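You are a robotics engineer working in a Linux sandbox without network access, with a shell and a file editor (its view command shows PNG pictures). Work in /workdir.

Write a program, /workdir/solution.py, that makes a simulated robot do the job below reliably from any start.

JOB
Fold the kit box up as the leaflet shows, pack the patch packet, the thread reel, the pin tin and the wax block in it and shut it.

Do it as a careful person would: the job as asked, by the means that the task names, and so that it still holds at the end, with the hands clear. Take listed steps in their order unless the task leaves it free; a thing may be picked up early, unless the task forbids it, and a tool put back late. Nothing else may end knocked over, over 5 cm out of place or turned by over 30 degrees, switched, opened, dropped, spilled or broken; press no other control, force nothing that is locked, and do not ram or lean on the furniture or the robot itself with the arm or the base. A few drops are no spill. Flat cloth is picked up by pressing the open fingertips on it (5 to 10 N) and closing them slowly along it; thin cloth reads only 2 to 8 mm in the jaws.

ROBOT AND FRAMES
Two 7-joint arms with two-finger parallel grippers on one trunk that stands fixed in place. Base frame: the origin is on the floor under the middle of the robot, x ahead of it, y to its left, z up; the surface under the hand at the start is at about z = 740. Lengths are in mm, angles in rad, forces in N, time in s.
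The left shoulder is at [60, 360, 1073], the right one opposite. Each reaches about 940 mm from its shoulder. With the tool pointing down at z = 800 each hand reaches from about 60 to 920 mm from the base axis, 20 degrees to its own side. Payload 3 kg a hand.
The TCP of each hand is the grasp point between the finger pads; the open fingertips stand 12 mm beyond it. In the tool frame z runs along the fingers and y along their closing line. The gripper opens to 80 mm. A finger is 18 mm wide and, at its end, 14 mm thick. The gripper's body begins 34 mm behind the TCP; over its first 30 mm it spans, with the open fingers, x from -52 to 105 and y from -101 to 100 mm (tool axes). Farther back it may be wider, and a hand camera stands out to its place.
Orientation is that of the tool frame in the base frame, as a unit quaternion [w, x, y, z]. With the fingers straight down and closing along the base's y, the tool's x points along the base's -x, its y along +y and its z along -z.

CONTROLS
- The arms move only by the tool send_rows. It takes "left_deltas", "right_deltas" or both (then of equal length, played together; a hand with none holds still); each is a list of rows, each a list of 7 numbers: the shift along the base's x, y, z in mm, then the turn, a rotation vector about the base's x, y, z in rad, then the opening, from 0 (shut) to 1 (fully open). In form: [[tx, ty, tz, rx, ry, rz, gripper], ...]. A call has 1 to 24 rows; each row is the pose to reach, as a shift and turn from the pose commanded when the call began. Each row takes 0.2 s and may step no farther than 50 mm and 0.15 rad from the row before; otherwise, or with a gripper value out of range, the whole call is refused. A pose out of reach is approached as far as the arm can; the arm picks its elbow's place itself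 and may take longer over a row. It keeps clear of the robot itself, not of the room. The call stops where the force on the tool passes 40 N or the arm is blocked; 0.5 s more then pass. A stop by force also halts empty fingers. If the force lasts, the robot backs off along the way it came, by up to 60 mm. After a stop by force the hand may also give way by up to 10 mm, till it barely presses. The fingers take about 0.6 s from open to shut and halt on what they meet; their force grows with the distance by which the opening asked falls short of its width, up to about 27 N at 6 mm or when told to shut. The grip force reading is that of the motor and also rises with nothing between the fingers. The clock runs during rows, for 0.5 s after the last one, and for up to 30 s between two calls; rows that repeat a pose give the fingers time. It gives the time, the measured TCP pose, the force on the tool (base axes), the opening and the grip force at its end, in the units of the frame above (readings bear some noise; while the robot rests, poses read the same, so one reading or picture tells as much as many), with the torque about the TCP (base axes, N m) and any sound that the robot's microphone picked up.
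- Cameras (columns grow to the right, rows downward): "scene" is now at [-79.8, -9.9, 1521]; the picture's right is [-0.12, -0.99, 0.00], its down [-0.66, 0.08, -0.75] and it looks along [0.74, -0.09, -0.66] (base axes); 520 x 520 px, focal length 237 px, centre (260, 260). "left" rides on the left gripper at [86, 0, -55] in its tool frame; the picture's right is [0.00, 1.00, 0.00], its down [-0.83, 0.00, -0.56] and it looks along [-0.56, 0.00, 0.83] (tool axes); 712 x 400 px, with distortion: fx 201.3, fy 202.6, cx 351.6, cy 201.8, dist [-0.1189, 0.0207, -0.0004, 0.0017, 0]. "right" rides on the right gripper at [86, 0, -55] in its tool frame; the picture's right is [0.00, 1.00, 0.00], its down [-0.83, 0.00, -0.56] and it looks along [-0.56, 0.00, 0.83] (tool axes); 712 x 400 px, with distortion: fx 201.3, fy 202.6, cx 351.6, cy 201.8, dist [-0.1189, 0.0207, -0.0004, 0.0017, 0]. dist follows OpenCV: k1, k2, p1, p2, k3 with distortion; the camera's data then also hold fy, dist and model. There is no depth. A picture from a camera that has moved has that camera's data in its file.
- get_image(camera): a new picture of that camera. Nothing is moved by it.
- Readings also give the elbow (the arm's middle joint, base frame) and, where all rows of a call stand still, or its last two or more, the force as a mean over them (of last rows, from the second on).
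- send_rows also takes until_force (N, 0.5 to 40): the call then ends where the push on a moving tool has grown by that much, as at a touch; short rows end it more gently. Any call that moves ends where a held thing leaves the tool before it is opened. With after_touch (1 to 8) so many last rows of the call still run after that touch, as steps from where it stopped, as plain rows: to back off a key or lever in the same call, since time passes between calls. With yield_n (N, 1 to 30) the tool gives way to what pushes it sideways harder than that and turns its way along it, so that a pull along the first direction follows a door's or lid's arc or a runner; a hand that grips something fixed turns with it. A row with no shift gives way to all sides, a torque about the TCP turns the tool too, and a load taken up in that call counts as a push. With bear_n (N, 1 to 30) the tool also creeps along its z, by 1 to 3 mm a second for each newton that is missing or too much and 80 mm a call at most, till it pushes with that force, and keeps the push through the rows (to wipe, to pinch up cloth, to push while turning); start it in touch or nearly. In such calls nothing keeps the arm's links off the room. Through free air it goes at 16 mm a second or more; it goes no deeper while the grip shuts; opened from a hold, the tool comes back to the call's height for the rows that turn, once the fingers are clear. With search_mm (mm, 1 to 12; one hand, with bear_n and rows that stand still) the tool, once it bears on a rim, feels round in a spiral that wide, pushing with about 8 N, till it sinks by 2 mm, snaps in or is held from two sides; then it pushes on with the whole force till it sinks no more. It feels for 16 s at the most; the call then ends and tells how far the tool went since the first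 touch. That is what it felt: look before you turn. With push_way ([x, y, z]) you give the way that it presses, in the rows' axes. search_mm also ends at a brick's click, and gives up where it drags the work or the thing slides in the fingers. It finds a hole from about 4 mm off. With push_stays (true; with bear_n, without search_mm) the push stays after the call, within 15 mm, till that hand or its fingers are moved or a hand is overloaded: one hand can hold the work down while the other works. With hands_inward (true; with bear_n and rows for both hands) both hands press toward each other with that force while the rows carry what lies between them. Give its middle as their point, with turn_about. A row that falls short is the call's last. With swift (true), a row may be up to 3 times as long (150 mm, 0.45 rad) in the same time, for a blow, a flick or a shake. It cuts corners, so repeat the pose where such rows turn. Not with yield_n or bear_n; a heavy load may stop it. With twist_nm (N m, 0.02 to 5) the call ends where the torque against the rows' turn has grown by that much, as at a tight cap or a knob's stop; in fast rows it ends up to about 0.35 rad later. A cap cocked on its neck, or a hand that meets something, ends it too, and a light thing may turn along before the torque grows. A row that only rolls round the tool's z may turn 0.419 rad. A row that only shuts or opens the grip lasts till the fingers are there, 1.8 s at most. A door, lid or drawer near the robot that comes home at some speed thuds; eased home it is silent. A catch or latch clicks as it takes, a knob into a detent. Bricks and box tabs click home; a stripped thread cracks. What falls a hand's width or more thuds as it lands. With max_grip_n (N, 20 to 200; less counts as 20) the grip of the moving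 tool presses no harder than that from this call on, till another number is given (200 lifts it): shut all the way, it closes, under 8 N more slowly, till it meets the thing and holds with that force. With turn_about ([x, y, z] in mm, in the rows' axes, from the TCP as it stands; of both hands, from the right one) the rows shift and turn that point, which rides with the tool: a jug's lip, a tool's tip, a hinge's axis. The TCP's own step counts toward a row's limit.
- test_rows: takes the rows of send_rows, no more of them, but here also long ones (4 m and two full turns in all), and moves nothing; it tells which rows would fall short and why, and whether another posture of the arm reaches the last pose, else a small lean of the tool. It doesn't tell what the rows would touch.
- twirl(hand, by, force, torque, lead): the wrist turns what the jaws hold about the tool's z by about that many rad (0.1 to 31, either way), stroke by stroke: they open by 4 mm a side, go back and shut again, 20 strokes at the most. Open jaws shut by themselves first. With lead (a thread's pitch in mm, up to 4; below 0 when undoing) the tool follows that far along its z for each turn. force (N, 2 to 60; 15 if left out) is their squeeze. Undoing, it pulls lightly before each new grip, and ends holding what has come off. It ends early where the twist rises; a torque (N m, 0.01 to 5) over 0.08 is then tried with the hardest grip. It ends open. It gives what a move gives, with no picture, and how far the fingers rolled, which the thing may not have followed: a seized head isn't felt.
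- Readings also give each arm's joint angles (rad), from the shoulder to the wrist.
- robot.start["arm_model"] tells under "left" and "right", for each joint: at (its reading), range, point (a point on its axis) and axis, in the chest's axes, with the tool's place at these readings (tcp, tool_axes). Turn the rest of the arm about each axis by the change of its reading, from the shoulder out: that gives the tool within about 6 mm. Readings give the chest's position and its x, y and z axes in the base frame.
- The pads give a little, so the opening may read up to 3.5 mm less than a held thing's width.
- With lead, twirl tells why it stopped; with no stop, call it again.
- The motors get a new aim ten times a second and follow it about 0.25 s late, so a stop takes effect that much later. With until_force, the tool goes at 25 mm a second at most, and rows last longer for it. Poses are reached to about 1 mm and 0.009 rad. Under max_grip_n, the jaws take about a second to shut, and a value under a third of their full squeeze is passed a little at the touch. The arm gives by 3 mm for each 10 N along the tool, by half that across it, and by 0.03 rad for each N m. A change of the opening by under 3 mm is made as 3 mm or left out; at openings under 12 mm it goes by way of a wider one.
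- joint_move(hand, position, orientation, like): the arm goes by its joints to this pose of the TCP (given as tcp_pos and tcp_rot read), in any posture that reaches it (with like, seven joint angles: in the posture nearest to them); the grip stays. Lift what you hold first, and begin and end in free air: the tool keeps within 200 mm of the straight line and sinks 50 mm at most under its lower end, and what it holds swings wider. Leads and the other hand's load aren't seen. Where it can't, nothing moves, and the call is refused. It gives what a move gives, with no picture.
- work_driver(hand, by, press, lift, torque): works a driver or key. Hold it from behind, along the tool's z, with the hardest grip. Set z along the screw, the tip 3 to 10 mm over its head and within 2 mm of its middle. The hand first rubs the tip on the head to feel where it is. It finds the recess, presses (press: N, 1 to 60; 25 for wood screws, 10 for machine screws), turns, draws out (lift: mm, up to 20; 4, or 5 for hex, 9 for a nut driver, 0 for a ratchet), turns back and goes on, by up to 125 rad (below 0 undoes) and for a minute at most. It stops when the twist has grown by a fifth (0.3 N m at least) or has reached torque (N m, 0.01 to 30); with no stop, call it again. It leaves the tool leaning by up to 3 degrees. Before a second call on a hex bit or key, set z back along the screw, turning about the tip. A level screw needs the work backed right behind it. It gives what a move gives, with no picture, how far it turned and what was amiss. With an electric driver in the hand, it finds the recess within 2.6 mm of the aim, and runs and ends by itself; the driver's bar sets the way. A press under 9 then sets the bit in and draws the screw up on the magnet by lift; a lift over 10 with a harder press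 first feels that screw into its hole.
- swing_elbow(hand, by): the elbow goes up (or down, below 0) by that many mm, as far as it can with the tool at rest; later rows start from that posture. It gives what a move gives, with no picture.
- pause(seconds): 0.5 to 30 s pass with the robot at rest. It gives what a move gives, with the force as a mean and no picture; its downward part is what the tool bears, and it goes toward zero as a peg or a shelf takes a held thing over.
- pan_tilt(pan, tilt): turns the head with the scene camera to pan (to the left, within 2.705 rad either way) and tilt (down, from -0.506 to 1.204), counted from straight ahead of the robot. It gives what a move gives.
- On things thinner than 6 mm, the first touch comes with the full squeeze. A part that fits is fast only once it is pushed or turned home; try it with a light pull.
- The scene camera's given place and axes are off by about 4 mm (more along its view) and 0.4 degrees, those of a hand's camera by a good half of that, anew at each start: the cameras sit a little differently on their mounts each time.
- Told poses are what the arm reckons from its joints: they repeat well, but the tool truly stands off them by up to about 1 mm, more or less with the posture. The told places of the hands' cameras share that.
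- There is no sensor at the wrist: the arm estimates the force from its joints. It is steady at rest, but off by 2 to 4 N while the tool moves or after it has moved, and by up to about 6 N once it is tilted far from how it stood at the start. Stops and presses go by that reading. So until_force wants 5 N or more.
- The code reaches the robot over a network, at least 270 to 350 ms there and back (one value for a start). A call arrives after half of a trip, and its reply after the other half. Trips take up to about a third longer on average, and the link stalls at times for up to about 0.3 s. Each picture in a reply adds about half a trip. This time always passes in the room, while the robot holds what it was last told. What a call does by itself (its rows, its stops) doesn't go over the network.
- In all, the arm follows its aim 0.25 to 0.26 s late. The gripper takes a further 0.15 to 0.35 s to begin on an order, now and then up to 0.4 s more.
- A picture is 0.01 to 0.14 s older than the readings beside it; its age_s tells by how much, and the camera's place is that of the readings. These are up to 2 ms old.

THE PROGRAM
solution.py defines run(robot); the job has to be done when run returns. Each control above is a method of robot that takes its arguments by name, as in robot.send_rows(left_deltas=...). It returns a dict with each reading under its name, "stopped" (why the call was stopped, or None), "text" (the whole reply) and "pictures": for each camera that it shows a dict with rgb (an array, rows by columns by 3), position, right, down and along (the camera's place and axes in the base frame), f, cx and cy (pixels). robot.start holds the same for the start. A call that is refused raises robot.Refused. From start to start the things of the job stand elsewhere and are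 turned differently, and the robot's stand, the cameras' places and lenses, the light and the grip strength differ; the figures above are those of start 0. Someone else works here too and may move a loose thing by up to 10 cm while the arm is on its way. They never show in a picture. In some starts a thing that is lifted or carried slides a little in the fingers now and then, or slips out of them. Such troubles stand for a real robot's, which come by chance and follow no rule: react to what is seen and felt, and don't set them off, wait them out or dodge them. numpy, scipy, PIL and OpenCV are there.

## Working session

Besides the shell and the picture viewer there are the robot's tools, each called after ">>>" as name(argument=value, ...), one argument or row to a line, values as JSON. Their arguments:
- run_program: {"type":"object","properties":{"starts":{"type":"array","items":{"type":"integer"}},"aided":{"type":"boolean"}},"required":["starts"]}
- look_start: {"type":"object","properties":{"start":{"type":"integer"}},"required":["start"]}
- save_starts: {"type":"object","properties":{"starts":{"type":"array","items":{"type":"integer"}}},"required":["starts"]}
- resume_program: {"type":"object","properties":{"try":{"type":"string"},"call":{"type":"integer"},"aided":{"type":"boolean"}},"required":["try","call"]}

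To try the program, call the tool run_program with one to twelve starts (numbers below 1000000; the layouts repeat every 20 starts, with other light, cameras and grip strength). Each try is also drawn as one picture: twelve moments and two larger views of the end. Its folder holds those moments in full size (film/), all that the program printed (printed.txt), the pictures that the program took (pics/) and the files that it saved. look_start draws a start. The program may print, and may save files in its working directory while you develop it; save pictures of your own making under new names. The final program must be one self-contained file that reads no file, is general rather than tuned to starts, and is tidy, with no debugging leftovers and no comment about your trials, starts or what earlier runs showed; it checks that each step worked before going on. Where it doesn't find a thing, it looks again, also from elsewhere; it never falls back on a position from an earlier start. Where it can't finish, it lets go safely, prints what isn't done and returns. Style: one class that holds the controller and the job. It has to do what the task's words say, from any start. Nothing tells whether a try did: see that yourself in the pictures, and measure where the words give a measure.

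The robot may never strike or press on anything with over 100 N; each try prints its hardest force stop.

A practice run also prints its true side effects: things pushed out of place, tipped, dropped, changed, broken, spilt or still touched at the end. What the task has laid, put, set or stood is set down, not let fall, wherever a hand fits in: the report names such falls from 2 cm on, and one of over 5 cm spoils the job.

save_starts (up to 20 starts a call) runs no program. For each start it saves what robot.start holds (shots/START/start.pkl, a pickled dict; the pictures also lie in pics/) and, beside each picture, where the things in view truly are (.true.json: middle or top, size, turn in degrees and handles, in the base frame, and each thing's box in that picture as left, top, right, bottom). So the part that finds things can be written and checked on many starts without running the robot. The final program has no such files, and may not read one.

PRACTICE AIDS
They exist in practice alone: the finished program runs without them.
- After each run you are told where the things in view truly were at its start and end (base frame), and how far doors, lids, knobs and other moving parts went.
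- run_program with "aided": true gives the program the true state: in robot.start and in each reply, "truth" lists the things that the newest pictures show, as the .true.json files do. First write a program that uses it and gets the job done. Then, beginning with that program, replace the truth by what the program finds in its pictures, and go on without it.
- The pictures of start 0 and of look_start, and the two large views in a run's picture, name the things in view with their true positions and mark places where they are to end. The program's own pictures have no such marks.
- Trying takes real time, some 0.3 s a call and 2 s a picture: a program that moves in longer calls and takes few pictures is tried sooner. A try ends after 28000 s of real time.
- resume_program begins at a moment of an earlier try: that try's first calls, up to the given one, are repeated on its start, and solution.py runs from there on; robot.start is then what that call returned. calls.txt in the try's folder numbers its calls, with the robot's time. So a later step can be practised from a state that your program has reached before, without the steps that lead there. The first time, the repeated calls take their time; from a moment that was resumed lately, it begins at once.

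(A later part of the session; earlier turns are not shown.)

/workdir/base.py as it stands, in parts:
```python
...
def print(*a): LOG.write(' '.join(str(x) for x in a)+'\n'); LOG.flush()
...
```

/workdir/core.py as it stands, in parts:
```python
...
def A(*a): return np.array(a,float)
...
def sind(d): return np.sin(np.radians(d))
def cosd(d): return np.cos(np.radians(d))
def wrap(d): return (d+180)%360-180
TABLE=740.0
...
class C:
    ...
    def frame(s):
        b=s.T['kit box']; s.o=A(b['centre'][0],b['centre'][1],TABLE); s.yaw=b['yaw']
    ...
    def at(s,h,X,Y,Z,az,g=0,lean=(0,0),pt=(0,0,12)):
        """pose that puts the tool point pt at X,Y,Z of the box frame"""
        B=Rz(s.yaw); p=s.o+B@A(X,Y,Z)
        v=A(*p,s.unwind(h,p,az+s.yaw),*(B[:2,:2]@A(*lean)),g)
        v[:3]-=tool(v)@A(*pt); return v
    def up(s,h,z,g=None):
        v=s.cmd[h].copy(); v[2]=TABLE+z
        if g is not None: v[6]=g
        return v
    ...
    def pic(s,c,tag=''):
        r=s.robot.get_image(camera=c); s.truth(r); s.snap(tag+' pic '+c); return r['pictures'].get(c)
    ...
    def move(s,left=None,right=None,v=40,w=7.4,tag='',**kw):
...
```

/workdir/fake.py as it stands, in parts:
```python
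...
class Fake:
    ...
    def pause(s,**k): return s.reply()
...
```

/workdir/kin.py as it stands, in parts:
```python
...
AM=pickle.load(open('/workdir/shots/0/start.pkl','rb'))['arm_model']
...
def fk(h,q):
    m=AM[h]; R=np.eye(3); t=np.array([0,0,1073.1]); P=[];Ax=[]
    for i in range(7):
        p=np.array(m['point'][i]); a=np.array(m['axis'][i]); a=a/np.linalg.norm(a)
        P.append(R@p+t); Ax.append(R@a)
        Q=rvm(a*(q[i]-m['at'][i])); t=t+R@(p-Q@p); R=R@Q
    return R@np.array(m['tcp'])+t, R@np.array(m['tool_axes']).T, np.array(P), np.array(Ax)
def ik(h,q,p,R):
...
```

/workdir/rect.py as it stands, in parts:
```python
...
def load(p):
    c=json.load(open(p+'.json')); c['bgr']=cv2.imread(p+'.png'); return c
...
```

```bash
cd /workdir && cat kin.py && cat fake.py && cat sn.py && cat m.py && cat rect.py && cat L
```

```text
import numpy as np, pickle, cv2
from scipy.spatial.transform import Rotation as Rot
AM=pickle.load(open('/workdir/shots/0/start.pkl','rb'))['arm_model']
def rvm(v):
    t=np.linalg.norm(v)
    if t<1e-12: return np.eye(3)
    k=v/t; K=np.array([[0,-k[2],k[1]],[k[2],0,-k[0]],[-k[1],k[0],0]])
    return np.eye(3)+np.sin(t)*K+(1-np.cos(t))*K@K
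def fk(h,q):
    m=AM[h]; R=np.eye(3); t=np.array([0,0,1073.1]); P=[];Ax=[]
    for i in range(7):
        p=np.array(m['point'][i]); a=np.array(m['axis'][i]); a=a/np.linalg.norm(a)
        P.append(R@p+t); Ax.append(R@a)
        Q=rvm(a*(q[i]-m['at'][i])); t=t+R@(p-Q@p); R=R@Q
    return R@np.array(m['tcp'])+t, R@np.array(m['tool_axes']).T, np.array(P), np.array(Ax)
def ik(h,q,p,R):
    q=np.array(q,float); rg=np.array(AM[h]['range'])
    for it in range(40):
        p0,R0,P,Ax=fk(h,q); e=np.r_[(p-p0)/300,Rot.from_matrix(R@R0.T).as_rotvec()]
        if np.abs(e).max()<1e-3: break
        J=np.vstack([np.cross(Ax,p0-P).T/300,Ax.T])
        m=np.minimum(q-rg[:,0],rg[:,1]-q); W=np.diag(np.clip(m/0.3,0.05,1))
        dq=W@J.T@np.linalg.solve(J@W@J.T+1e-3*np.eye(6),e)
        q=np.clip(q+dq*min(1,0.2/np.abs(dq).max()),rg[:,0],rg[:,1])
    return q,np.abs(e).max()*300,np.minimum(q-rg[:,0],rg[:,1]-q).min()
def line(a,b,r,d=14):
    n=int(np.linalg.norm(b-a)/d)+2
    return np.c_[np.linspace(a,b,n),np.full(n,r)]
def A(*a): return np.array(a,float)
def _hand():
    S=[line(A(0,-80,-54),A(0,80,-54),20,10)]
    for x in (-11,11):
        for z in (-65,-85,-103): S.append(line(A(x,-82,z),A(x,82,z),21,12))
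    S+=[line(A(-40,0,-57),A(-40,0,-85),13),A(90,0,-62,17)[None],line(A(88,0,-62),A(30,0,-90),8)]
    return np.vstack(S)
HAND=_hand()
def spheres(h,q,g):
    p,R,P,Ax=fk(h,q); T=lambda v:p+R@v
    H=np.c_[HAND[:,:3]@R.T+p,HAND[:,3]]
    F=[line(T(A(0,s*(g/2+7),3)),T(A(0,s*(g/2+14),-30)),10,8) for s in (1,-1)]
    W=P[4]; E=P[3]; d=(E-W)/np.linalg.norm(E-W)
    L=[line(T(A(0,0,-135)),T(A(0,0,-235)),48),line(T(A(0,-65,-135)),T(A(0,65,-135)),24),line(T(A(0,0,-207)),W,54),
       line(W-Ax[5]*55,W+Ax[5]*55,58),line(W+Ax[5]*70,W+Ax[5]*45+d*170,38),line(W-Ax[5]*70,W-Ax[5]*45+d*170,38),line(W,E,64,25),line(E,P[0],75,30)]
    return H,np.vstack(F),np.vstack(L)
def gap(a,b):
    D=np.linalg.norm(a[:,None,:3]-b[None,:,:3],axis=2)-a[:,3,None]-b[None,:,3]
    return D.min()
# blank: name -> parent, hinge point, hinge axis, outline
def mir(P): return [(-x,y) for x,y in P]
def rect(a,b,c,d): return [(a,c),(b,c),(b,d),(a,d)]
PAN={'floor':(None,None,None,rect(-86.5,86.5,-81.6,81.6)),
 'front wall':('floor',(0,-81.6),(-1,0),rect(-87,87,-132.6,-81.6)),'wall top':('front wall',(0,-132.6),(-1,0),rect(-83,83,-139.3,-132.6)),
 'inner wall':('wall top',(0,-139.3),(-1,0),rect(-82,82,-188.5,-139.3)),'back wall':('floor',(0,81.6),(1,0),rect(-86,86,81.6,132.6)),
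 'lid':('back wall',(0,132.6),(1,0),rect(-82,82,132.6,286)),'lid flap':('lid',(0,286),(1,0),[(-76,286),(76,286),(65,328),(-65,328)])}
for n,s in (('right',1),('left',-1)):
    f=(lambda P:P) if s>0 else mir
    PAN[n+' side']=('floor',(86.5*s,0),(0,-s),f(rect(86.5,137.8,-78.3,78.3)))
    PAN[n+' front ear']=(n+' side',(0,-78.3),(-1,0),f([(89,-78.3),(136,-78.3),(136,-120),(127,-137),(89,-137)]))
    PAN[n+' back ear']=(n+' side',(0,78.3),(1,0),f([(89,78.3),(136,78.3),(136,117),(127,136),(89,136)]))
    PAN[n+' lid wing']=('lid',(82*s,0),(0,-s),f([(82,139),(96,146),(112,163),(125,187),(125,263),(82,279)]))
def panels(ang):
    T={}; out={}
    for n,(par,hp,ax,pl) in PAN.items():
        if par is None: R,t=np.eye(3),A(0,0,1.5)
        else:
            R0,t0=T[par]; Q=rvm(A(*ax,0)*np.radians(ang.get(n,0))); p=A(*hp,0); R=R0@Q; t=t0+R0@(p-Q@p)
        T[n]=(R,t); out[n]=np.c_[np.array(pl),np.zeros(len(pl))]@R.T+t
    return out
def draw(ang,hands,title='',sc=1.15):
    """hands: list of (p,R,g) in the box frame; three orthographic views"""
    views=[(A(0,1,0),A(0,0,1),(-230,350),(-5,215)),(A(1,0,0),A(0,0,1),(-170,170),(-5,215)),(A(0,1,0),A(-1,0,0),(-230,350),(-145,145))]
    ims=[]
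    for k,(u,v,ur,vr) in enumerate(views):
        s=sc if k<2 else sc*220/290
        im=np.full((int(220*sc),int((ur[1]-ur[0])*s),3),255,'u1')
        pr=lambda P:np.c_[(P@u-ur[0])*s,(vr[1]-P@v)*s].round().astype('i4')
        for n,P in panels(ang).items(): cv2.polylines(im,[pr(P)],True,(0,140,0) if 'ear' in n else (200,0,200) if 'wing' in n or 'flap' in n else (20,70,150),1,cv2.LINE_AA)
        for (p,R,g),col in zip(hands,((255,0,0),(0,0,255))):
            B=[[(x,y,z) for x,y,z in [(a*20,b*93,-34) for a in(1,-1) for b in(1,-1)]+[(a*32,b*100,c) for a in(1,-1) for b in(1,-1) for c in(-55,-120)]],[(x,y,z) for x in(75,100) for y in(-12,12) for z in(-49,-75)]]
            for sg in (1,-1):
                B.append([(x,sg*(g/2+y),z) for x in(-9,9) for y in(0,14) for z in(12,-6)]); B.append([(x,sg*(g/2+y),z) for x in(-9,9) for y,z in((4,-6),(14,-6),(12,-34),(26,-34))])
            for b in B: cv2.polylines(im,[cv2.convexHull(pr(np.array(b,float)@R.T+p))],True,col,1,cv2.LINE_AA)
        cv2.rectangle(im,(0,0),(im.shape[1]-1,im.shape[0]-1),(180,180,180)); ims.append(im)
    im=np.hstack(ims); cv2.putText(im,title,(4,14),0,.45,(0,0,0),1,cv2.LINE_AA); return im
"""offline dry run: reach and arm-arm clearance for a program"""
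import sys,numpy as np,pickle,kin,os
from scipy.spatial.transform import Rotation as Rot
class Fake:
    class Refused(Exception): pass
    def __init__(s,mod,start=6,box=None):
        s.mod=mod; d=pickle.load(open(f'/workdir/shots/{start}/start.pkl','rb')); s.q={h:np.array(d[h+'_joint angles']) for h in('left','right')}; s.g={'left':80,'right':80}
        s.box=box; s.start=s.reply(); s.rep=[]
    def reply(s):
        r={'stopped':None,'text':'','t':0,'pictures':{}}
        for h in s.q:
            p,R,_,_=kin.fk(h,s.q[h]); x=Rot.from_matrix(R).as_quat()
            r.update({h+'_tcp_pos':p,h+'_tcp_rot':[x[3],*x[:3]],h+'_width':s.g[h],h+'_grasp_force':0,h+'_contact_force':[0,0,0],h+'_joint angles':s.q[h]})
        r['truth']=[{'name':'kit box','centre':[*s.box[:2],741],'yaw':s.box[2],'tilt':0}]+[{'name':'kit box '+n,'now':0} for n in kin.PAN]
        return r
    def plan(s,P,tag,c):
        n=len(next(iter(P.values()))); worst=[1e9,1e9,0,9,9,1e9]
        for i in range(n):
            for h in P:
                v=P[h][i]; s.q[h],e,m=kin.ik(h,s.q[h],v[:3],s.mod.tool(v)); s.g[h]=v[6]
                worst[2]=max(worst[2],e); worst[3]=min(worst[3],m); worst[4]=min(worst[4],s.q[h][5])
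            if i%2==0 or i==n-1:
                a=kin.spheres('left',s.q['left'],s.g['left']); b=kin.spheres('right',s.q['right'],s.g['right'])
                worst[0]=min(worst[0],kin.gap(np.vstack(a[:2]),np.vstack(b[:2]))); worst[1]=min(worst[1],kin.gap(a[2],np.vstack(b)),kin.gap(b[2],np.vstack(a)))
                al=np.vstack([a[0],a[2],b[0],b[2]]); worst[5]=min(worst[5],((745-al[:,0])*0.82+(al[:,2]-740)*0.57-al[:,3]).min())
        s.rep.append((tag,list(P),worst))
    def send_rows(s,**k): return s.reply()
    def get_image(s,**k): return s.reply()
    def pause(s,**k): return s.reply()
    def report(s,all=False):
        for i,(tag,hs,w) in enumerate(s.rep):
            bad=w[0]<15 or w[1]<25 or w[2]>1 or w[3]<0.12 or w[4]<0.1 or w[5]<10
            if bad or (all and tag): print('!!' if bad else '  ',i,tag,''.join(h[0] for h in hs),'hands %.0f arms %.0f ikerr %.1f lim %.2f q6 %.2f leaflet %.0f'%tuple(w))
if __name__=='__main__':
    os.makedirs('/tmp/fk',exist_ok=True); sys.path.insert(0,'/workdir'); os.chdir('/tmp/fk'); import solution
    r=Fake(solution,box=[float(x) for x in sys.argv[1:4]]); solution.run(r); r.report(len(sys.argv)>4)
import sys,glob,pickle,numpy as np,cv2,kin,os
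os.makedirs('/tmp/fk',exist_ok=True); cwd=os.getcwd(); sys.path.insert(0,cwd); os.chdir('/tmp/fk'); import core; os.chdir(cwd)
run=sorted(glob.glob('runs/*'))[-1] if len(sys.argv)<3 else glob.glob('runs/'+sys.argv[2]+'*')[0]
S=pickle.load(open(run+'/snaps.pkl','rb')); ims=[]
for i in sys.argv[1].split(','):
    s=S[int(i)]; b=s['T']['kit box']; B=core.Rz(-b['yaw']); o=np.array([*b['centre'][:2],740])
    ang={n[8:]:t['now'] for n,t in s['T'].items() if 'now' in t}
    ims.append(kin.draw(ang,[(B@(s['m'][h][:3]-o),B@core.tool(s['m'][h]),s['m'][h][6]) for h in('left','right')],f"{i} {s['tag']}",sc=1.0))
cv2.imwrite('v/a.png',np.vstack(ims))
import sys,glob,cv2,numpy as np,os
# montage: m.py [run] [cols] [scale] [picks]
runs=sorted(glob.glob('runs/*'))
a=sys.argv[1:]
run=runs[-1] if not a or a[0]=='-' else [r for r in runs if os.path.basename(r).startswith(a[0])][-1]
cols=int(a[1]) if len(a)>1 else 2; sc=float(a[2]) if len(a)>2 else 1
fs=[f for f in sorted(glob.glob(run+'/pics/*.png')) if not os.path.basename(f).startswith('000')]
if len(a)>3:
    idx=[]
    for t in a[3].split(','):
        if ':' in t:
            i,j=t.split(':'); idx+=list(range(len(fs)))[int(i) if i else None:int(j) if j else None]
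        else: idx.append(int(t))
    fs=[fs[i] for i in idx]
ims=[]
for f in fs:
    im=cv2.imread(f)
    if 'scene' in f: im=cv2.resize(im[160:360,82:438],(712,400),interpolation=cv2.INTER_CUBIC)
    else: im=im[::-1,::-1].copy()
    im=cv2.convertScaleAbs(im,alpha=1.25)
    im=cv2.resize(im,None,fx=sc,fy=sc,interpolation=cv2.INTER_AREA if sc<1 else cv2.INTER_CUBIC)
    cv2.putText(im,os.path.basename(f)[:-4],(5,15),0,.5,(0,0,255),1); ims.append(im)
while len(ims)%cols: ims.append(ims[0]*0)
cv2.imwrite('v/a.png',np.vstack([np.hstack(ims[i:i+cols]) for i in range(0,len(ims),cols)]))
print(run,len(fs))
import json,numpy as np,cv2
def load(p):
    c=json.load(open(p+'.json')); c['bgr']=cv2.imread(p+'.png'); return c
def proj(c,P):
    d=P-np.array(c['position']); z=d@np.array(c['along']); x=d@np.array(c['right'])/z; y=d@np.array(c['down'])/z
    if 'dist' in c:
        k1,k2,p1,p2,k3=c['dist']; r=x*x+y*y; g=1+k1*r+k2*r*r+k3*r**3
        x,y=x*g+2*p1*x*y+p2*(r+2*x*x), y*g+p1*(r+2*y*y)+2*p2*x*y
    return np.stack([c['cx']+c['f']*x,c['cy']+c.get('fy',c['f'])*y],-1),z
def rect(c,ctr,yaw,z,xr,yr,s):
    X,Y=np.meshgrid(np.arange(xr[0],xr[1],1/s),np.arange(yr[1],yr[0],-1/s))
    a=np.radians(yaw)
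    P=np.stack([ctr[0]+X*np.cos(a)-Y*np.sin(a),ctr[1]+X*np.sin(a)+Y*np.cos(a),X*0+z],-1)
    uv,zz=proj(c,P); uv[zz<1]=-10
    return cv2.remap(c['bgr'],uv[...,0].astype('f4'),uv[...,1].astype('f4'),cv2.INTER_CUBIC)
if __name__=='__main__':
    ims=[]
    for n in (15,17,20):
        c=load(f'runs/002_start0/pics/{n:03d}_right')
        im=rect(c,(633.8,-253.3),177.8,742.5,(-160,160),(-210,350),2)
        im=np.clip(im*1.4,0,255).astype('u1')
        for x in range(-150,160,50): cv2.line(im,((x+160)*2,0),((x+160)*2,10),(0,0,255)); cv2.putText(im,str(x),((x+160)*2,22),0,.4,(0,0,255))
        for y in range(-200,350,50): cv2.line(im,(0,(350-y)*2),(10,(350-y)*2),(0,0,255)); cv2.putText(im,str(y),(12,(350-y)*2),0,.4,(0,0,255))
        ims.append(im)
    cv2.imwrite('v/a.png',np.hstack(ims))
#!/bin/bash
cat $(ls -d /workdir/runs/* | tail -1)/log.txt
```

View /workdir/start0/pics/000_scene.png

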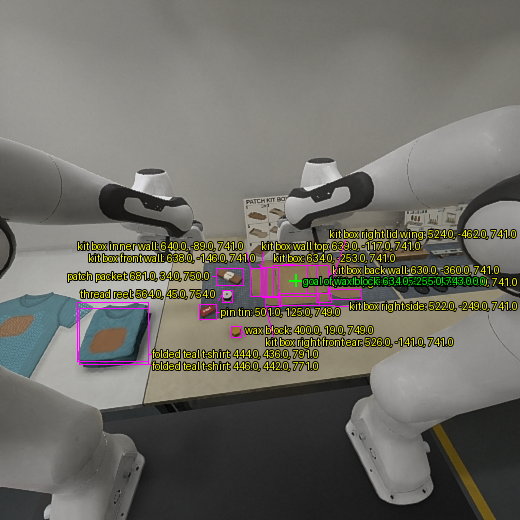

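```bash
cd /workdir && ls runs v runs/002*/pics | head -90 && cat tab.py | head -40 && python3 tab.py | head -60
```

```text
runs:
002_start0
003_start6
004_start6
005_start6
006_start6
007_start6
008_start8
009_start8
010_start8
011_start8

runs/002_start0/pics:
000_left.json
000_left.png
000_right.json
000_right.png
000_scene.json
000_scene.png
003_right.json
003_right.png
005_right.json
005_right.png
007_right.json
007_right.png
010_right.json
010_right.png
012_right.json
012_right.png
015_right.json
015_right.png
017_right.json
017_right.png
020_right.json
020_right.png

v:
a.png
all.png
r0.png
import json,glob
for s in range(20):
    T={}
    for c in ('scene','left','right'):
        for t in json.load(open(f'shots/{s}/pics/000_{c}.true.json'))['things']:
            T[t['name']]=t
    print('==',s)
    for n,t in T.items():
        if 'moves' in t: continue
        print('   ',n,t.get('centre',t.get('top')),t.get('size'),t.get('yaw'))
    print('    parts:',[n[8:] for n,t in T.items() if 'moves' in t])
== 0
    kit box [634.0, -253.0, 741.0] [173.0, 163.0, 3.0] 178.0
    patch packet [681.0, 34.0, 750.0] [125.0, 46.0, 20.0] -129.0
    kit box inside [634.0, -255.0, 743.0] [146.0, 126.0] 178.0
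    thread reel [564.0, 45.0, 754.0] [40.0, 40.0, 28.0] -8.0
    pin tin [501.0, 125.0, 749.0] [58.0, 36.0, 19.0] -60.0
    wax block [400.0, 19.0, 749.0] [36.0, 42.0, 18.0] -99.0
    folded teal t-shirt [446.0, 442.0, 771.0] [189.0, 229.0, 21.0] -89.0
    parts: ['right side', 'right front ear', 'right back ear', 'front wall', 'back wall', 'wall top', 'inner wall', 'right lid wing']
== 1
    kit box [678.0, -190.0, 741.0] [173.0, 163.0, 3.0] 176.0
    patch packet [643.0, 196.0, 750.0] [125.0, 46.0, 20.0] -51.0
    kit box inside [678.0, -192.0, 743.0] [146.0, 126.0] 176.0
    thread reel [534.0, -10.0, 754.0] [40.0, 40.0, 28.0] -151.0
    pin tin [650.0, 69.0, 749.0] [58.0, 36.0, 19.0] -70.0
    wax block [408.0, 36.0, 749.0] [36.0, 42.0, 18.0] 68.0
    parts: ['right back ear', 'right side', 'back wall', 'right lid wing', 'right front ear', 'lid', 'front wall', 'left back ear', 'wall top', 'left side']
== 2
    kit box [539.0, -228.0, 741.0] [173.0, 163.0, 3.0] 69.0
    patch packet [884.0, 69.0, 750.0] [125.0, 46.0, 20.0] -38.0
    kit box inside [537.0, -227.0, 743.0] [146.0, 126.0] 69.0
    thread reel [736.0, 159.0, 754.0] [40.0, 40.0, 28.0] -106.0
    pin tin [732.0, -21.0, 749.0] [58.0, 36.0, 19.0] 77.0
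    wax block [655.0, 180.0, 749.0] [36.0, 42.0, 18.0] 19.0
    folded teal t-shirt [544.0, 436.0, 791.0] [189.0, 229.0, 21.0] -90.0
    parts: ['front wall', 'wall top', 'inner wall', 'left front ear', 'right front ear', 'left side', 'right side', 'back wall', 'left back ear']
== 3
    kit box [643.0, -188.0, 741.0] [173.0, 163.0, 3.0] 155.0
    patch packet [726.0, 141.0, 750.0] [125.0, 46.0, 20.0] -122.0
    kit box inside [643.0, -190.0, 743.0] [146.0, 126.0] 155.0
    thread reel [441.0, 36.0, 754.0] [40.0, 40.0, 28.0] 9.0
    pin tin [842.0, 64.0, 749.0] [58.0, 36.0, 19.0] 102.0
    wax block [631.0, 133.0, 749.0] [36.0, 42.0, 18.0] -120.0
    parts: ['back wall', 'right back ear', 'lid', 'right lid wing', 'right side', 'left back ear', 'left lid wing', 'left side', 'lid flap', 'front wall']
== 4
    kit box [578.0, -199.0, 741.0] [173.0, 163.0, 3.0] -168.0
    patch packet [548.0, 143.0, 750.0] [125.0, 46.0, 20.0] 126.0
    kit box inside [578.0, -200.0, 743.0] [146.0, 126.0] -168.0
    thread reel [423.0, 37.0, 754.0] [40.0, 40.0, 28.0] -85.0
    pin tin [803.0, 70.0, 749.0] [58.0, 36.0, 19.0] 112.0
    wax block [667.0, 85.0, 749.0] [36.0, 42.0, 18.0] 106.0
    parts: ['right side', 'right front ear', 'front wall', 'right back ear', 'back wall', 'wall top', 'inner wall', 'left side', 'left front ear', 'left back ear']
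== 5
    kit box [634.0, -109.0, 741.0] [173.0, 163.0, 3.0] -174.0
    patch packet [697.0, 225.0, 750.0] [125.0, 46.0, 20.0] -1.0
    kit box inside [634.0, -110.0, 743.0] [146.0, 126.0] -174.0
    thread reel [542.0, 154.0, 754.0] [40.0, 40.0, 28.0] 151.0
    pin tin [869.0, 196.0, 749.0] [58.0, 36.0, 19.0] 60.0
    wax block [788.0, 310.0, 749.0] [36.0, 42.0, 18.0] 27.0
    folded teal t-shirt [484.0, 586.0, 750.0] [189.0, 229.0, 21.0] -91.0
    parts: ['right side', 'right front ear', 'right back ear', 'front wall', 'back wall', 'wall top', 'inner wall']
== 6
    kit box [559.0, -195.0, 741.0] [173.0, 163.0, 3.0] -180.0
    patch packet [662.0, 205.0, 750.0] [125.0, 46.0, 20.0] 136.0
    kit box inside [559.0, -197.0, 743.0] [146.0, 126.0] -180.0
    thread reel [769.0, 146.0, 754.0] [40.0, 40.0, 28.0] 178.0
    pin tin [583.0, 79.0, 749.0] [58.0, 36.0, 19.0] 34.0
    wax block [483.0, 57.0, 749.0] [36.0, 42.0, 18.0] 143.0
    folded teal t-shirt [446.0, 442.0, 771.0] [189.0, 229.0, 21.0] -89.0
    parts: ['inner wall', 'back wall', 'wall top', 'right side', 'right back ear', 'left side', 'left back ear', 'right front ear']Exception ignored on flushing sys.stdout:
BrokenPipeError: [Errno 32] Broken pipe
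```

```bash
cd /workdir && python3 m.py 002 2 1 0,1,2,3 && python3 - <<'E'
import json
for s in range(20):
    T={}
    for c in ('scene','left','right'):
        for t in json.load(open(f'shots/{s}/pics/000_{c}.true.json'))['things']:
            T[t['name']]=t
    print(s,' '.join(f"{n.split()[0][:4]}({T[n]['centre'][0]:.0f},{T[n]['centre'][1]:.0f},{T[n]['yaw']%360:.0f})" for n in ('kit box','patch packet','thread reel','pin tin','wax block') if n in T))
E
```

```text
runs/002_start0 4
0 kit(634,-253,178) patc(681,34,231) thre(564,45,352) pin(501,125,300) wax(400,19,261)
1 kit(678,-190,176) patc(643,196,309) thre(534,-10,209) pin(650,69,290) wax(408,36,68)
2 kit(539,-228,69) patc(884,69,322) thre(736,159,254) pin(732,-21,77) wax(655,180,19)
3 kit(643,-188,155) patc(726,141,238) thre(441,36,9) pin(842,64,102) wax(631,133,240)
4 kit(578,-199,192) patc(548,143,126) thre(423,37,275) pin(803,70,112) wax(667,85,106)
5 kit(634,-109,186) patc(697,225,359) thre(542,154,151) pin(869,196,60) wax(788,310,27)
6 kit(559,-195,180) patc(662,205,136) thre(769,146,178) pin(583,79,34) wax(483,57,143)
7 kit(437,-201,181) patc(705,141,144) thre(605,13,288) pin(690,5,275) wax(612,253,328)
8 kit(527,-164,87) patc(744,-2,355) thre(619,37,60) pin(532,30,282) wax(634,106,293)
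9 kit(620,-66,185) patc(753,273,155) thre(530,175,297) pin(560,326,4) wax(673,410,318)
10 kit(600,-53,161) patc(672,293,21) thre(442,164,300) pin(540,354,344) wax(595,202,334)
11 kit(587,-146,203) patc(818,261,321) thre(658,316,350) pin(732,123,31) wax(702,197,308)
12 kit(591,-235,127) patc(759,102,310) thre(444,-36,223) pin(644,123,276) wax(505,79,90)
13 kit(569,-270,146) patc(766,135,143) thre(684,18,326) pin(578,71,307) wax(604,-14,155)
14 kit(567,-225,155) patc(696,59,134) thre(755,203,247) pin(515,112,87) wax(763,-80,91)
15 kit(553,-28,204) patc(810,256,88) thre(479,226,116) pin(660,358,83) wax(676,179,19)
16 kit(520,-172,214) patc(400,95,79) thre(778,104,102) pin(535,119,196) wax(520,212,334)
17 kit(606,-115,161) patc(770,181,272) thre(635,187,274) pin(842,-86,161) wax(687,106,50)
18 kit(564,-88,155) patc(692,237,283) thre(412,159,287) pin(814,211,337) wax(604,294,95)
19 kit(547,-131,154) patc(705,174,154) thre(688,60,238) pin(580,129,110) wax(430,77,99)
```

View /workdir/v/a.png

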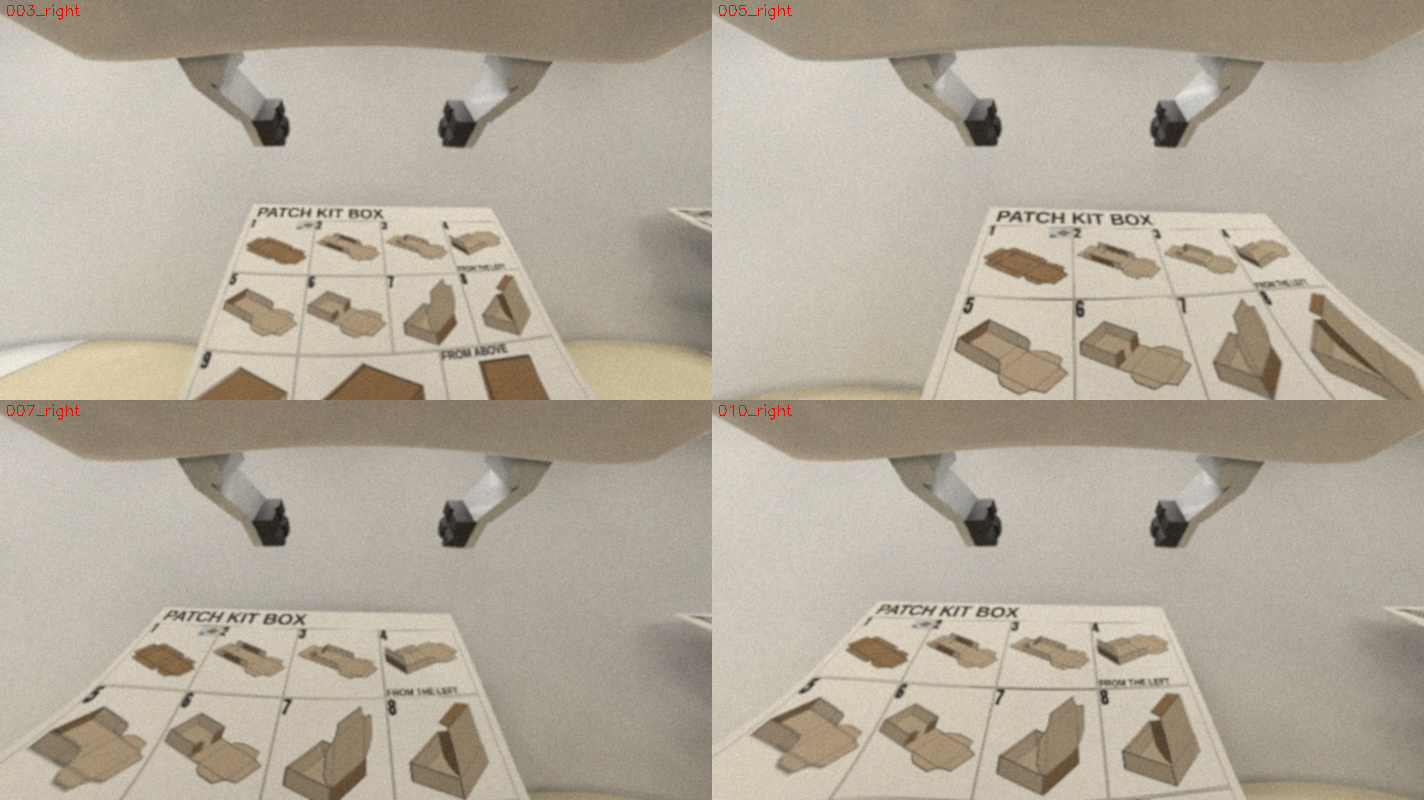

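```bash
cd /workdir && cat > ops.py <<'E'
HZ=1.5
def shift_box(c,h,x,y,yaw,Y0=40,az=0):
    """press both open fingertips on the card and slide it"""
    c.frame()
    c.move(**{h:[c.at(h,0,Y0,110,az,80),c.at(h,0,Y0,12,az,80)]})
    c.move(**{h:[c.at(h,0,Y0,-1,az,80)]},v=3,tag='press')
    a=c.cmd[h]; turn=wrap(yaw-c.yaw); c.o=A(x,y,TABLE); c.yaw=yaw
    b=c.at(h,0,Y0,-1,az,80); b[3]=a[3]+turn
    c.move(**{h:[b]},v=12,w=3,tag='slid')
    c.move(**{h:[c.up(h,20)]},v=3); c.move(**{h:[c.up(h,110)]})
def hold(c,h,X,Y,az,g=0,lean=(0,0),pt=(0,0,12),depth=8):
    c.move(**{h:[c.at(h,X,Y,14,az,g,lean,pt)]},v=25)
    c.move(**{h:[c.at(h,X,Y,3-depth,az,g,lean,pt)]},v=3,tag='hold')
def letgo(c,h,z=110):
    c.move(**{h:[c.up(h,c.cmd[h][2]-TABLE+14)]},v=4); c.move(**{h:[c.up(h,z)]})
def crease(c,h,n,hinge,L,along,az,top,secs,lean=(0,0)):
    """n: outward direction (X,Y) of the panel; along: offset vector along the hinge"""
    n=A(*n); along=A(*along)
    def P(d,z,k=0):
        XY=n*(d+14)+along; return c.at(h,*XY,z,az,0,A(*lean)*k)
    def edge(t,i=3,dz=.5): return P(hinge+L*cosd(t)-i,dz+L*sind(t))
    r=L-10
    def push(t):
        k=np.clip((t-60)/60,0,1)
        if t<90: return P(hinge+L*cosd(t)-3+4.5*(t-60)/30,np.interp(t,[60,75,90],[.5+L*sind(60),r+HZ,r+HZ]),k)
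        return P(hinge+r*cosd(t)+1.5*sind(t),HZ+r*sind(t)-1.5*cosd(t),k)
    c.move(**{h:[edge(0,-10,90),edge(0,-10,14)]}); c.move(**{h:[edge(0,-8,3),edge(0,-5)]},v=4)
    c.move(**{h:[edge(0)]},v=2,tag='push')
    c.move(**{h:[edge(t) for t in (2,4,8,12,16,20,25,30,35,40,45,50,55,60)]},tag='lift')
    c.move(**{h:[push(t) for t in np.linspace(65,top,14)]},v=8,tag='over')
    if secs: c.robot.pause(seconds=secs)
    c.move(**{h:[push(t) for t in np.linspace(top,90,7)]+[P(hinge+25,r+6),P(hinge+30,90)]},v=14,tag='rel')
def ear(c,h,s,e,az,top,lean=(0,0),z=15,r=44):
    """s: side (+1 right), e: end (-1 front)"""
    def P(t,z=z,r=r):
        u=A(-s*sind(t),e*cosd(t)); m=A(s*cosd(t),e*sind(t))
        k=np.clip((t-40)/80,0,1)
        XY=A(s*89,e*78.3)+r*u+m*(1.5+14*abs(m[0])+9*abs(m[1]))
        return c.at(h,*XY,z,az,0,A(*lean)*k)
    c.move(**{h:[P(-32,90),P(-32)]})
    c.move(**{h:[P(t) for t in np.linspace(-25,top,20)]},v=10,tag='ear')
    c.move(**{h:[P(t) for t in np.linspace(top,60,8)]+[P(55,90)]},v=14,tag='rel')
E
cat > e1.py <<'E'
def run(robot):
    c=C(robot); c.frame()
    c.move(left=[A(450,200,950,c.cmd['left'][3],0,0,0)])
    shift_box(c,'right',500,-150,180)
    c.move(right=[c.at('right',60,105,160,0,80)])
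    c.pic('right'); c.frame()
    c.move(right=[c.at('right',0,105,100,0,80)],left=[c.at('left',160,-55,100,270)])
    hold(c,'right',0,105,0,80,depth=11)
    for s in (1,-1):
        crease(c,'left',(s,0),86.5,51.3,(0,-55),270,139,20,lean=(0,-10))
        c.pic('scene')
    for s in (-1,1):
        ear(c,'left',s,-1,270,140,lean=(0,-15))
        c.pic('scene')
    c.move(left=[c.at('left',0,-220,120,270),c.at('left',0,-220,120,360)])
    c.pic('left')
E
cat core.py ops.py e1.py > solution.py; python3 fake.py 527 -164 87 all
```

```text
!! 1  r hands 175 arms 196 ikerr 0.3 lim 0.00 q6 0.24 leaflet 170
!! 2 press r hands 230 arms 200 ikerr 0.0 lim 0.00 q6 0.22 leaflet 163
!! 3 slid r hands 236 arms 207 ikerr 0.2 lim 0.01 q6 0.22 leaflet 162
   4 slid r hands 234 arms 232 ikerr 0.0 lim 0.64 q6 0.32 leaflet 194
   11 hold r hands 66 arms 71 ikerr 0.0 lim 0.34 q6 0.35 leaflet 135
   14 push l hands 46 arms 44 ikerr 0.0 lim 0.90 q6 0.61 leaflet 79
   15 lift l hands 33 arms 40 ikerr 0.0 lim 0.91 q6 0.62 leaflet 80
   16 over l hands 32 arms 29 ikerr 0.1 lim 0.76 q6 0.73 leaflet 80
   17 rel l hands 33 arms 29 ikerr 0.1 lim 0.76 q6 0.71 leaflet 80
!! 18  l hands 0 arms -88 ikerr 40.2 lim 0.36 q6 0.81 leaflet 132
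!! 19  l hands -2 arms -91 ikerr 40.2 lim 0.34 q6 1.10 leaflet 124
!! 20 push l hands -1 arms -88 ikerr 37.6 lim 0.34 q6 1.10 leaflet 120
!! 21 lift l hands -0 arms -86 ikerr 34.2 lim 0.34 q6 1.10 leaflet 121
!! 22 over l hands 13 arms -55 ikerr 17.0 lim 0.39 q6 1.19 leaflet 95
!! 23 rel l hands 13 arms -57 ikerr 19.1 lim 0.39 q6 1.18 leaflet 95
!! 24  l hands 33 arms -70 ikerr 43.4 lim 0.36 q6 1.11 leaflet 97
!! 25 ear l hands 20 arms -68 ikerr 43.4 lim 0.36 q6 1.11 leaflet 62
!! 26 rel l hands 20 arms -24 ikerr 21.4 lim 0.36 q6 1.18 leaflet 62
!! 27  l hands 56 arms 11 ikerr 180.2 lim 0.00 q6 1.36 leaflet -7
!! 28 ear l hands 46 arms 16 ikerr 117.9 lim 0.00 q6 1.59 leaflet -13
!! 29 rel l hands 46 arms 18 ikerr 143.3 lim 0.00 q6 1.59 leaflet -0
!! 30  l hands 98 arms 41 ikerr 44.3 lim 0.00 q6 1.29 leaflet 40
```

```bash
cd /workdir && python3 - <<'E'
import pickle,glob,numpy as np,re
np.set_printoptions(precision=2,suppress=True,linewidth=200)
import kin
print(np.array(kin.AM['left']['range']).T)
print(open('runs/011_start8/calls.txt').read()[:600])
import subprocess
print(subprocess.run("grep -rl 'joint angles' runs | head; ls runs/011_start8",shell=True,capture_output=True,text=True).stdout)
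q=np.array([0.215, 0.037, 0.101, 2.217, -0.005, 0.888, 0.318])
R=np.array([[0,1,0],[1,0,0],[0,0,-1.]])
p0=kin.fk('left',q)[0]
for p in ([450,200,950],[340,-95,840],[500,-95,840],[600,-95,800],[660,-95,755]):
    for k in np.linspace(0,1,10): q,e,m=kin.ik('left',q,p0+(np.array(p)-p0)*k,R)
    p0=np.array(p,float); print(p,q,e,kin.fk('left',q)[2][3])
E
```

```text
[[-2.86 -1.73 -2.86  0.1  -2.86 -0.58 -3.65]
 [ 2.86  1.73  2.86  3.04  2.86  3.12  2.08]]
1 3.1 s send_rows
2 4.2 s send_rows
3 6.0 s send_rows
4 7.2 s send_rows
5 7.6 s get_image
6 10.0 s send_rows
7 11.8 s send_rows
8 14.1 s send_rows
9 15.4 s send_rows
10 16.6 s send_rows
11 17.9 s send_rows
12 19.5 s send_rows
13 22.8 s send_rows
14 24.6 s send_rows
15 28.7 s send_rows
16 32.4 s send_rows
17 36.2 s send_rows
18 39.9 s send_rows
19 50.7 s pause
20 51.0 s get_image
21 54.6 s send_rows
22 58.3 s send_rows
23 69.2 s pause
24 69.5 s get_image
25 73.7 s send_rows
26 77.3 s send_rows
27 81.8 s send_rows
28 85.6 s send_rows
29 90.5 s send_rows
30 94.3 s send_rows
31 99.7 s send_rows
32
runs/002_start0/printed.txt
runs/003_start6/solution.py
runs/003_start6/printed.txt
calls.txt
film
film.png
log.txt
pics
printed.txt
solution.py

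[450, 200, 950] [ 0.23 -0.18  0.16  2.63  0.05  0.7  -1.22] 0.24296562130393795 [  78.44  341.86 1398.66]
[340, -95, 840] [ 0.61  0.38  0.38  2.27 -0.28  0.53 -0.36] 0.003291802882472439 [ 196.44  226.05 1337.86]
[500, -95, 840] [ 0.5   0.6   0.32  1.89 -0.28  0.7  -0.59] 0.0007842016347012759 [ 261.01  221.31 1289.94]
[600, -95, 800] [ 0.47  0.86  0.27  1.52 -0.29  0.8  -0.71] 0.26122890234404395 [ 309.36  207.06 1218.3 ]
[660, -95, 755] [ 0.48  1.11  0.25  1.18 -0.29  0.89 -0.79] 0.19651380443610833 [ 333.03  194.83 1142.59]
```

```bash
cd /workdir && python3 fake.py 500 -150 180 all
```

```text
   2 press r hands 229 arms 228 ikerr 0.0 lim 0.59 q6 0.22 leaflet 194
   3 slid r hands 235 arms 231 ikerr 0.0 lim 0.60 q6 0.22 leaflet 194
   9 hold r hands 65 arms 45 ikerr 0.0 lim 0.52 q6 0.17 leaflet 190
   12 push l hands 46 arms 35 ikerr 0.0 lim 0.83 q6 0.37 leaflet 190
   13 lift l hands 33 arms 35 ikerr 0.0 lim 0.83 q6 0.38 leaflet 190
   14 over l hands 32 arms 36 ikerr 0.1 lim 0.85 q6 0.29 leaflet 190
   15 rel l hands 34 arms 35 ikerr 0.1 lim 0.82 q6 0.29 leaflet 190
   18 push l hands 46 arms 65 ikerr 0.0 lim 0.63 q6 0.85 leaflet 26
   19 lift l hands 33 arms 49 ikerr 0.0 lim 0.66 q6 0.84 leaflet 32
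   20 over l hands 32 arms 48 ikerr 0.1 lim 0.82 q6 0.52 leaflet 80
   21 rel l hands 34 arms 50 ikerr 0.1 lim 0.81 q6 0.52 leaflet 77
   23 ear l hands 35 arms 60 ikerr 0.2 lim 0.85 q6 0.35 leaflet 60
   24 rel l hands 35 arms 60 ikerr 0.3 lim 0.91 q6 0.35 leaflet 119
   26 ear l hands 35 arms 60 ikerr 0.2 lim 0.72 q6 0.20 leaflet 190
   27 rel l hands 35 arms 60 ikerr 0.3 lim 0.77 q6 0.20 leaflet 190
```

>>> run_program(
  starts=[8],
  aided=true,
)

```text
start 8: the program crashed; ended at 0 s after 0 calls; force stops 0; side effects: none; picture: runs/012_start8/film.png
truly, at the start (base frame, mm): kit box middle [527.0, -164.0, 741.0], turned 87.0 degrees; patch packet middle [744.0, -2.0, 750.0], turned -5.0 degrees; kit box inside top [525.0, -164.0, 743.0], turned 87.0 degrees; thread reel middle [619.0, 37.0, 754.0], turned 60.0 degrees; pin tin middle [532.0, 30.0, 749.0], turned -78.0 degrees; wax block middle [634.0, 106.0, 749.0], turned -67.0 degrees; kit box left side middle [521.0, -276.0, 741.0], turned to -0.0 degrees (shut 90.0, open 0.0); kit box left front ear middle [628.0, -282.0, 741.0], turned to -0.0 degrees (shut 90.0, open 0.0); kit box left back ear middle [414.0, -270.0, 741.0], turned to 0.0 degrees (shut 90.0, open 0.0); kit box front wall middle [634.0, -170.0, 741.0], turned to -0.0 degrees (shut 90.0, open 0.0); kit box wall top middle [663.0, -172.0, 741.0], turned to -0.0 degrees (shut 90.0, open 0.0); kit box inner wall middle [691.0, -174.0, 741.0], turned to -0.0 degrees (shut 90.0, open 0.0); kit box back wall middle [420.0, -158.0, 741.0], turned to -0.0 degrees (shut 90.0, open 0.0); kit box right front ear middle [641.0, -59.0, 741.0], turned to -0.0 degrees (shut 90.0, open 0.0); kit box left lid wing middle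 [309.0, -254.0, 741.0], turned to 0.0 degrees (shut 90.0, open 0.0); box leaflet middle [873.0, -335.0, 873.0], turned -89.0 degrees
truly, at the end (base frame, mm): kit box middle [527.0, -164.0, 741.0], turned 87.0 degrees; patch packet middle [744.0, -2.0, 750.0], turned -5.0 degrees; kit box inside top [525.0, -164.0, 743.0], turned 87.0 degrees; thread reel middle [619.0, 37.0, 754.0], turned 60.0 degrees; pin tin middle [532.0, 30.0, 749.0], turned -78.0 degrees; wax block middle [634.0, 106.0, 749.0], turned -67.0 degrees; kit box left side middle [521.0, -276.0, 741.0], turned to -0.0 degrees (shut 90.0, open 0.0); kit box left front ear middle [628.0, -282.0, 741.0], turned to -0.0 degrees (shut 90.0, open 0.0); kit box left back ear middle [414.0, -270.0, 741.0], turned to 0.0 degrees (shut 90.0, open 0.0); kit box front wall middle [634.0, -170.0, 741.0], turned to -0.0 degrees (shut 90.0, open 0.0); kit box wall top middle [663.0, -172.0, 741.0], turned to -0.0 degrees (shut 90.0, open 0.0); kit box inner wall middle [691.0, -174.0, 741.0], turned to -0.0 degrees (shut 90.0, open 0.0); kit box back wall middle [420.0, -158.0, 741.0], turned to -0.0 degrees (shut 90.0, open 0.0); kit box right front ear middle [641.0, -59.0, 741.0], turned to -0.0 degrees (shut 90.0, open 0.0); kit box left lid wing middle [309.0, -254.0, 741.0], turned to 0.0 degrees (shut 90.0, open 0.0); box leaflet middle [873.0, -335.0, 873.0], turned -89.0 degrees
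truly, parts that move: kit box left side turns from 90 (shut) to 0 (open) degrees: -0 at the start, -0 to -0 on the way, -0 at the end; kit box left front ear turns from 90 (shut) to 0 (open) degrees: -0 at the start, -0 to -0 on the way, -0 at the end; kit box left back ear turns from 90 (shut) to 0 (open) degrees: 0 at the start, 0 to 0 on the way, 0 at the end; kit box front wall turns from 90 (shut) to 0 (open) degrees: -0 at the start, -0 to -0 on the way, -0 at the end; kit box wall top turns from 90 (shut) to 0 (open) degrees: -0 at the start, -0 to -0 on the way, -0 at the end; kit box inner wall turns from 90 (shut) to 0 (open) degrees: -0 at the start, -0 to -0 on the way, -0 at the end; kit box back wall turns from 90 (shut) to 0 (open) degrees: -0 at the start, -0 to -0 on the way, -0 at the end; kit box right front ear turns from 90 (shut) to 0 (open) degrees: -0 at the start, -0 to -0 on the way, -0 at the end
Traceback (most recent call last):
  File "solution.py", line 133, in run
    c.move(left=[A(450,200,950,c.cmd['left'][3],0,0,0)])
    ~~~~~~^^^^^^^^^^^^^^^^^^^^^^^^^^^^^^^^^^^^^^^^^^^^^^
  File "solution.py", line 74, in move
    if hasattr(s.robot,'plan'): s.robot.plan({h:P[h][i:i+24] for h in P},tag,s)
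                                ~~~~~~~~~~~~^^^^^^^^^^^^^^^^^^^^^^^^^^^^^^^^^^^
TypeError: Robot.__getattr__.<locals>.call() takes 0 positional arguments but 3 were given
```

```bash
cd /workdir && ./L && python3 m.py - 3 0.66
```

```text
Traceback (most recent call last):
  File "/workdir/m.py", line 24, in <module>
    cv2.imwrite('v/a.png',np.vstack([np.hstack(ims[i:i+cols]) for i in range(0,len(ims),cols)]))
                          ~~~~~~~~~^^^^^^^^^^^^^^^^^^^^^^^^^^^^^^^^^^^^^^^^^^^^^^^^^^^^^^^^^^^^
ValueError: need at least one array to concatenate
```

```bash
cd /workdir && sed -i "s/if hasattr(s.robot,'plan'):/if type(s.robot).__name__=='Fake':/" core.py && cat core.py ops.py e1.py > solution.py
```

```text
(no output)
```

>>> run_program(
  starts=[2],
  aided=true,
)

```text
start 2: the program crashed; ended at 75 s after 22 calls; force stops 0; side effects: kit box is still touched; kit box lid is still touched; picture: runs/013_start2/film.png
truly, at the start (base frame, mm): kit box middle [539.0, -228.0, 741.0], turned 69.0 degrees; patch packet middle [884.0, 69.0, 750.0], turned -38.0 degrees; kit box inside top [537.0, -227.0, 743.0], turned 69.0 degrees; thread reel middle [736.0, 159.0, 754.0], turned -106.0 degrees; pin tin middle [732.0, -21.0, 749.0], turned 77.0 degrees; wax block middle [655.0, 180.0, 749.0], turned 19.0 degrees; kit box front wall middle [639.0, -267.0, 741.0], turned to -0.0 degrees (shut 90.0, open 0.0); kit box wall top middle [666.0, -278.0, 741.0], turned to -0.0 degrees (shut 90.0, open 0.0); kit box inner wall middle [692.0, -288.0, 741.0], turned to -0.0 degrees (shut 90.0, open 0.0); kit box left front ear middle [598.0, -372.0, 741.0], turned to -0.0 degrees (shut 90.0, open 0.0); kit box right front ear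 middle [680.0, -163.0, 741.0], turned to -0.0 degrees (shut 90.0, open 0.0); kit box left side middle [498.0, -332.0, 741.0], turned to 0.0 degrees (shut 90.0, open 0.0); kit box right side middle [580.0, -124.0, 741.0], turned to -0.0 degrees (shut 90.0, open 0.0); kit box back wall middle [439.0, -189.0, 741.0], turned to -0.0 degrees (shut 90.0, open 0.0); kit box left back ear middle [399.0, -293.0, 741.0], turned to 0.0 degrees (shut 90.0, open 0.0); folded teal t-shirt middle [544.0, 436.0, 791.0], turned -90.0 degrees
truly, at the end (base frame, mm): kit box middle [542.0, -214.0, 741.0], turned 81.0 degrees; patch packet middle [884.0, 69.0, 750.0], turned -38.0 degrees; kit box inside top [541.0, -214.0, 743.0], turned 81.0 degrees; thread reel middle [736.0, 159.0, 754.0], turned -106.0 degrees; pin tin middle [732.0, -21.0, 749.0], turned 77.0 degrees; wax block middle [655.0, 180.0, 749.0], turned 19.0 degrees; kit box back wall middle [436.0, -198.0, 741.0], turned to -0.0 degrees (shut 90.0, open 0.0); kit box lid middle [335.0, -182.0, 741.0], turned to 0.0 degrees (shut 90.0, open 0.0); kit box right back ear middle [454.0, -87.0, 742.0], turned to 0.0 degrees (shut 90.0, open 0.0); kit box left back ear middle [420.0, -308.0, 742.0], turned to 0.0 degrees (shut 90.0, open 0.0); kit box front wall middle [648.0, -230.0, 742.0], turned to 0.0 degrees (shut 90.0, open 0.0); kit box wall top middle [677.0, -234.0, 742.0], turned to 0.0 degrees (shut 90.0, open 0.0); kit box right front ear middle [666.0, -119.0, 742.0], turned to 0.0 degrees (shut 90.0, open 0.0); kit box right side middle [559.0, -103.0, 742.0], turned to 0.0 degrees (shut 90.0, open 0.0); kit box right lid wing middle [348.0, -81.0, 742.0], turned to 0.1 degrees (shut 90.0, open 0.0);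 kit box left lid wing middle [317.0, -282.0, 742.0], turned to 0.1 degrees (shut 90.0, open 0.0)
truly, parts that move: kit box front wall turns from 90 (shut) to 0 (open) degrees: -0 at the start, -0 to -0 on the way, 0 at the end; kit box wall top turns from 90 (shut) to 0 (open) degrees: -0 at the start, -0 to -0 on the way, 0 at the end; kit box inner wall turns from 90 (shut) to 0 (open) degrees: -0 at the start, -0 to -0 on the way, -0 at the end; kit box left front ear turns from 90 (shut) to 0 (open) degrees: -0 at the start, -0 to -0 on the way, 0 at the end; kit box right front ear turns from 90 (shut) to 0 (open) degrees: -0 at the start, -0 to -0 on the way, 0 at the end; kit box left side turns from 90 (shut) to 0 (open) degrees: 0 at the start, 0 to 0 on the way, 0 at the end; kit box right side turns from 90 (shut) to 0 (open) degrees: -0 at the start, -0 to -0 on the way, 0 at the end; kit box back wall turns from 90 (shut) to 0 (open) degrees: -0 at the start, -0 to -0 on the way, -0 at the end
Traceback (most recent call last):
  File "solution.py", line 140, in run
    crease(c,'left',(s,0),86.5,51.3,(0,-55),270,139,20,lean=(0,-10))
    ~~~~~~^^^^^^^^^^^^^^^^^^^^^^^^^^^^^^^^^^^^^^^^^^^^^^^^^^^^^^^^^^
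  File "solution.py", line 115, in crease
    c.move(**{h:[edge(0,-10,90),edge(0,-10,14)]}); c.move(**{h:[edge(0,-8,3),edge(0,-5)]},v=4)
    ~~~~~~^^^^^^^^^^^^^^^^^^^^^^^^^^^^^^^^^^^^^^^
  File "solution.py", line 85, in move
    if 'until_force' not in kw: s.snap('STOP'); raise Stopped(r['stopped'])
                                                ^^^^^^^^^^^^^^^^^^^^^^^^^^^
<run_path>.Stopped: stopped in row 4 (right hand): the arm was blocked (hand on something outside); the commanded pose is now the measured one
```

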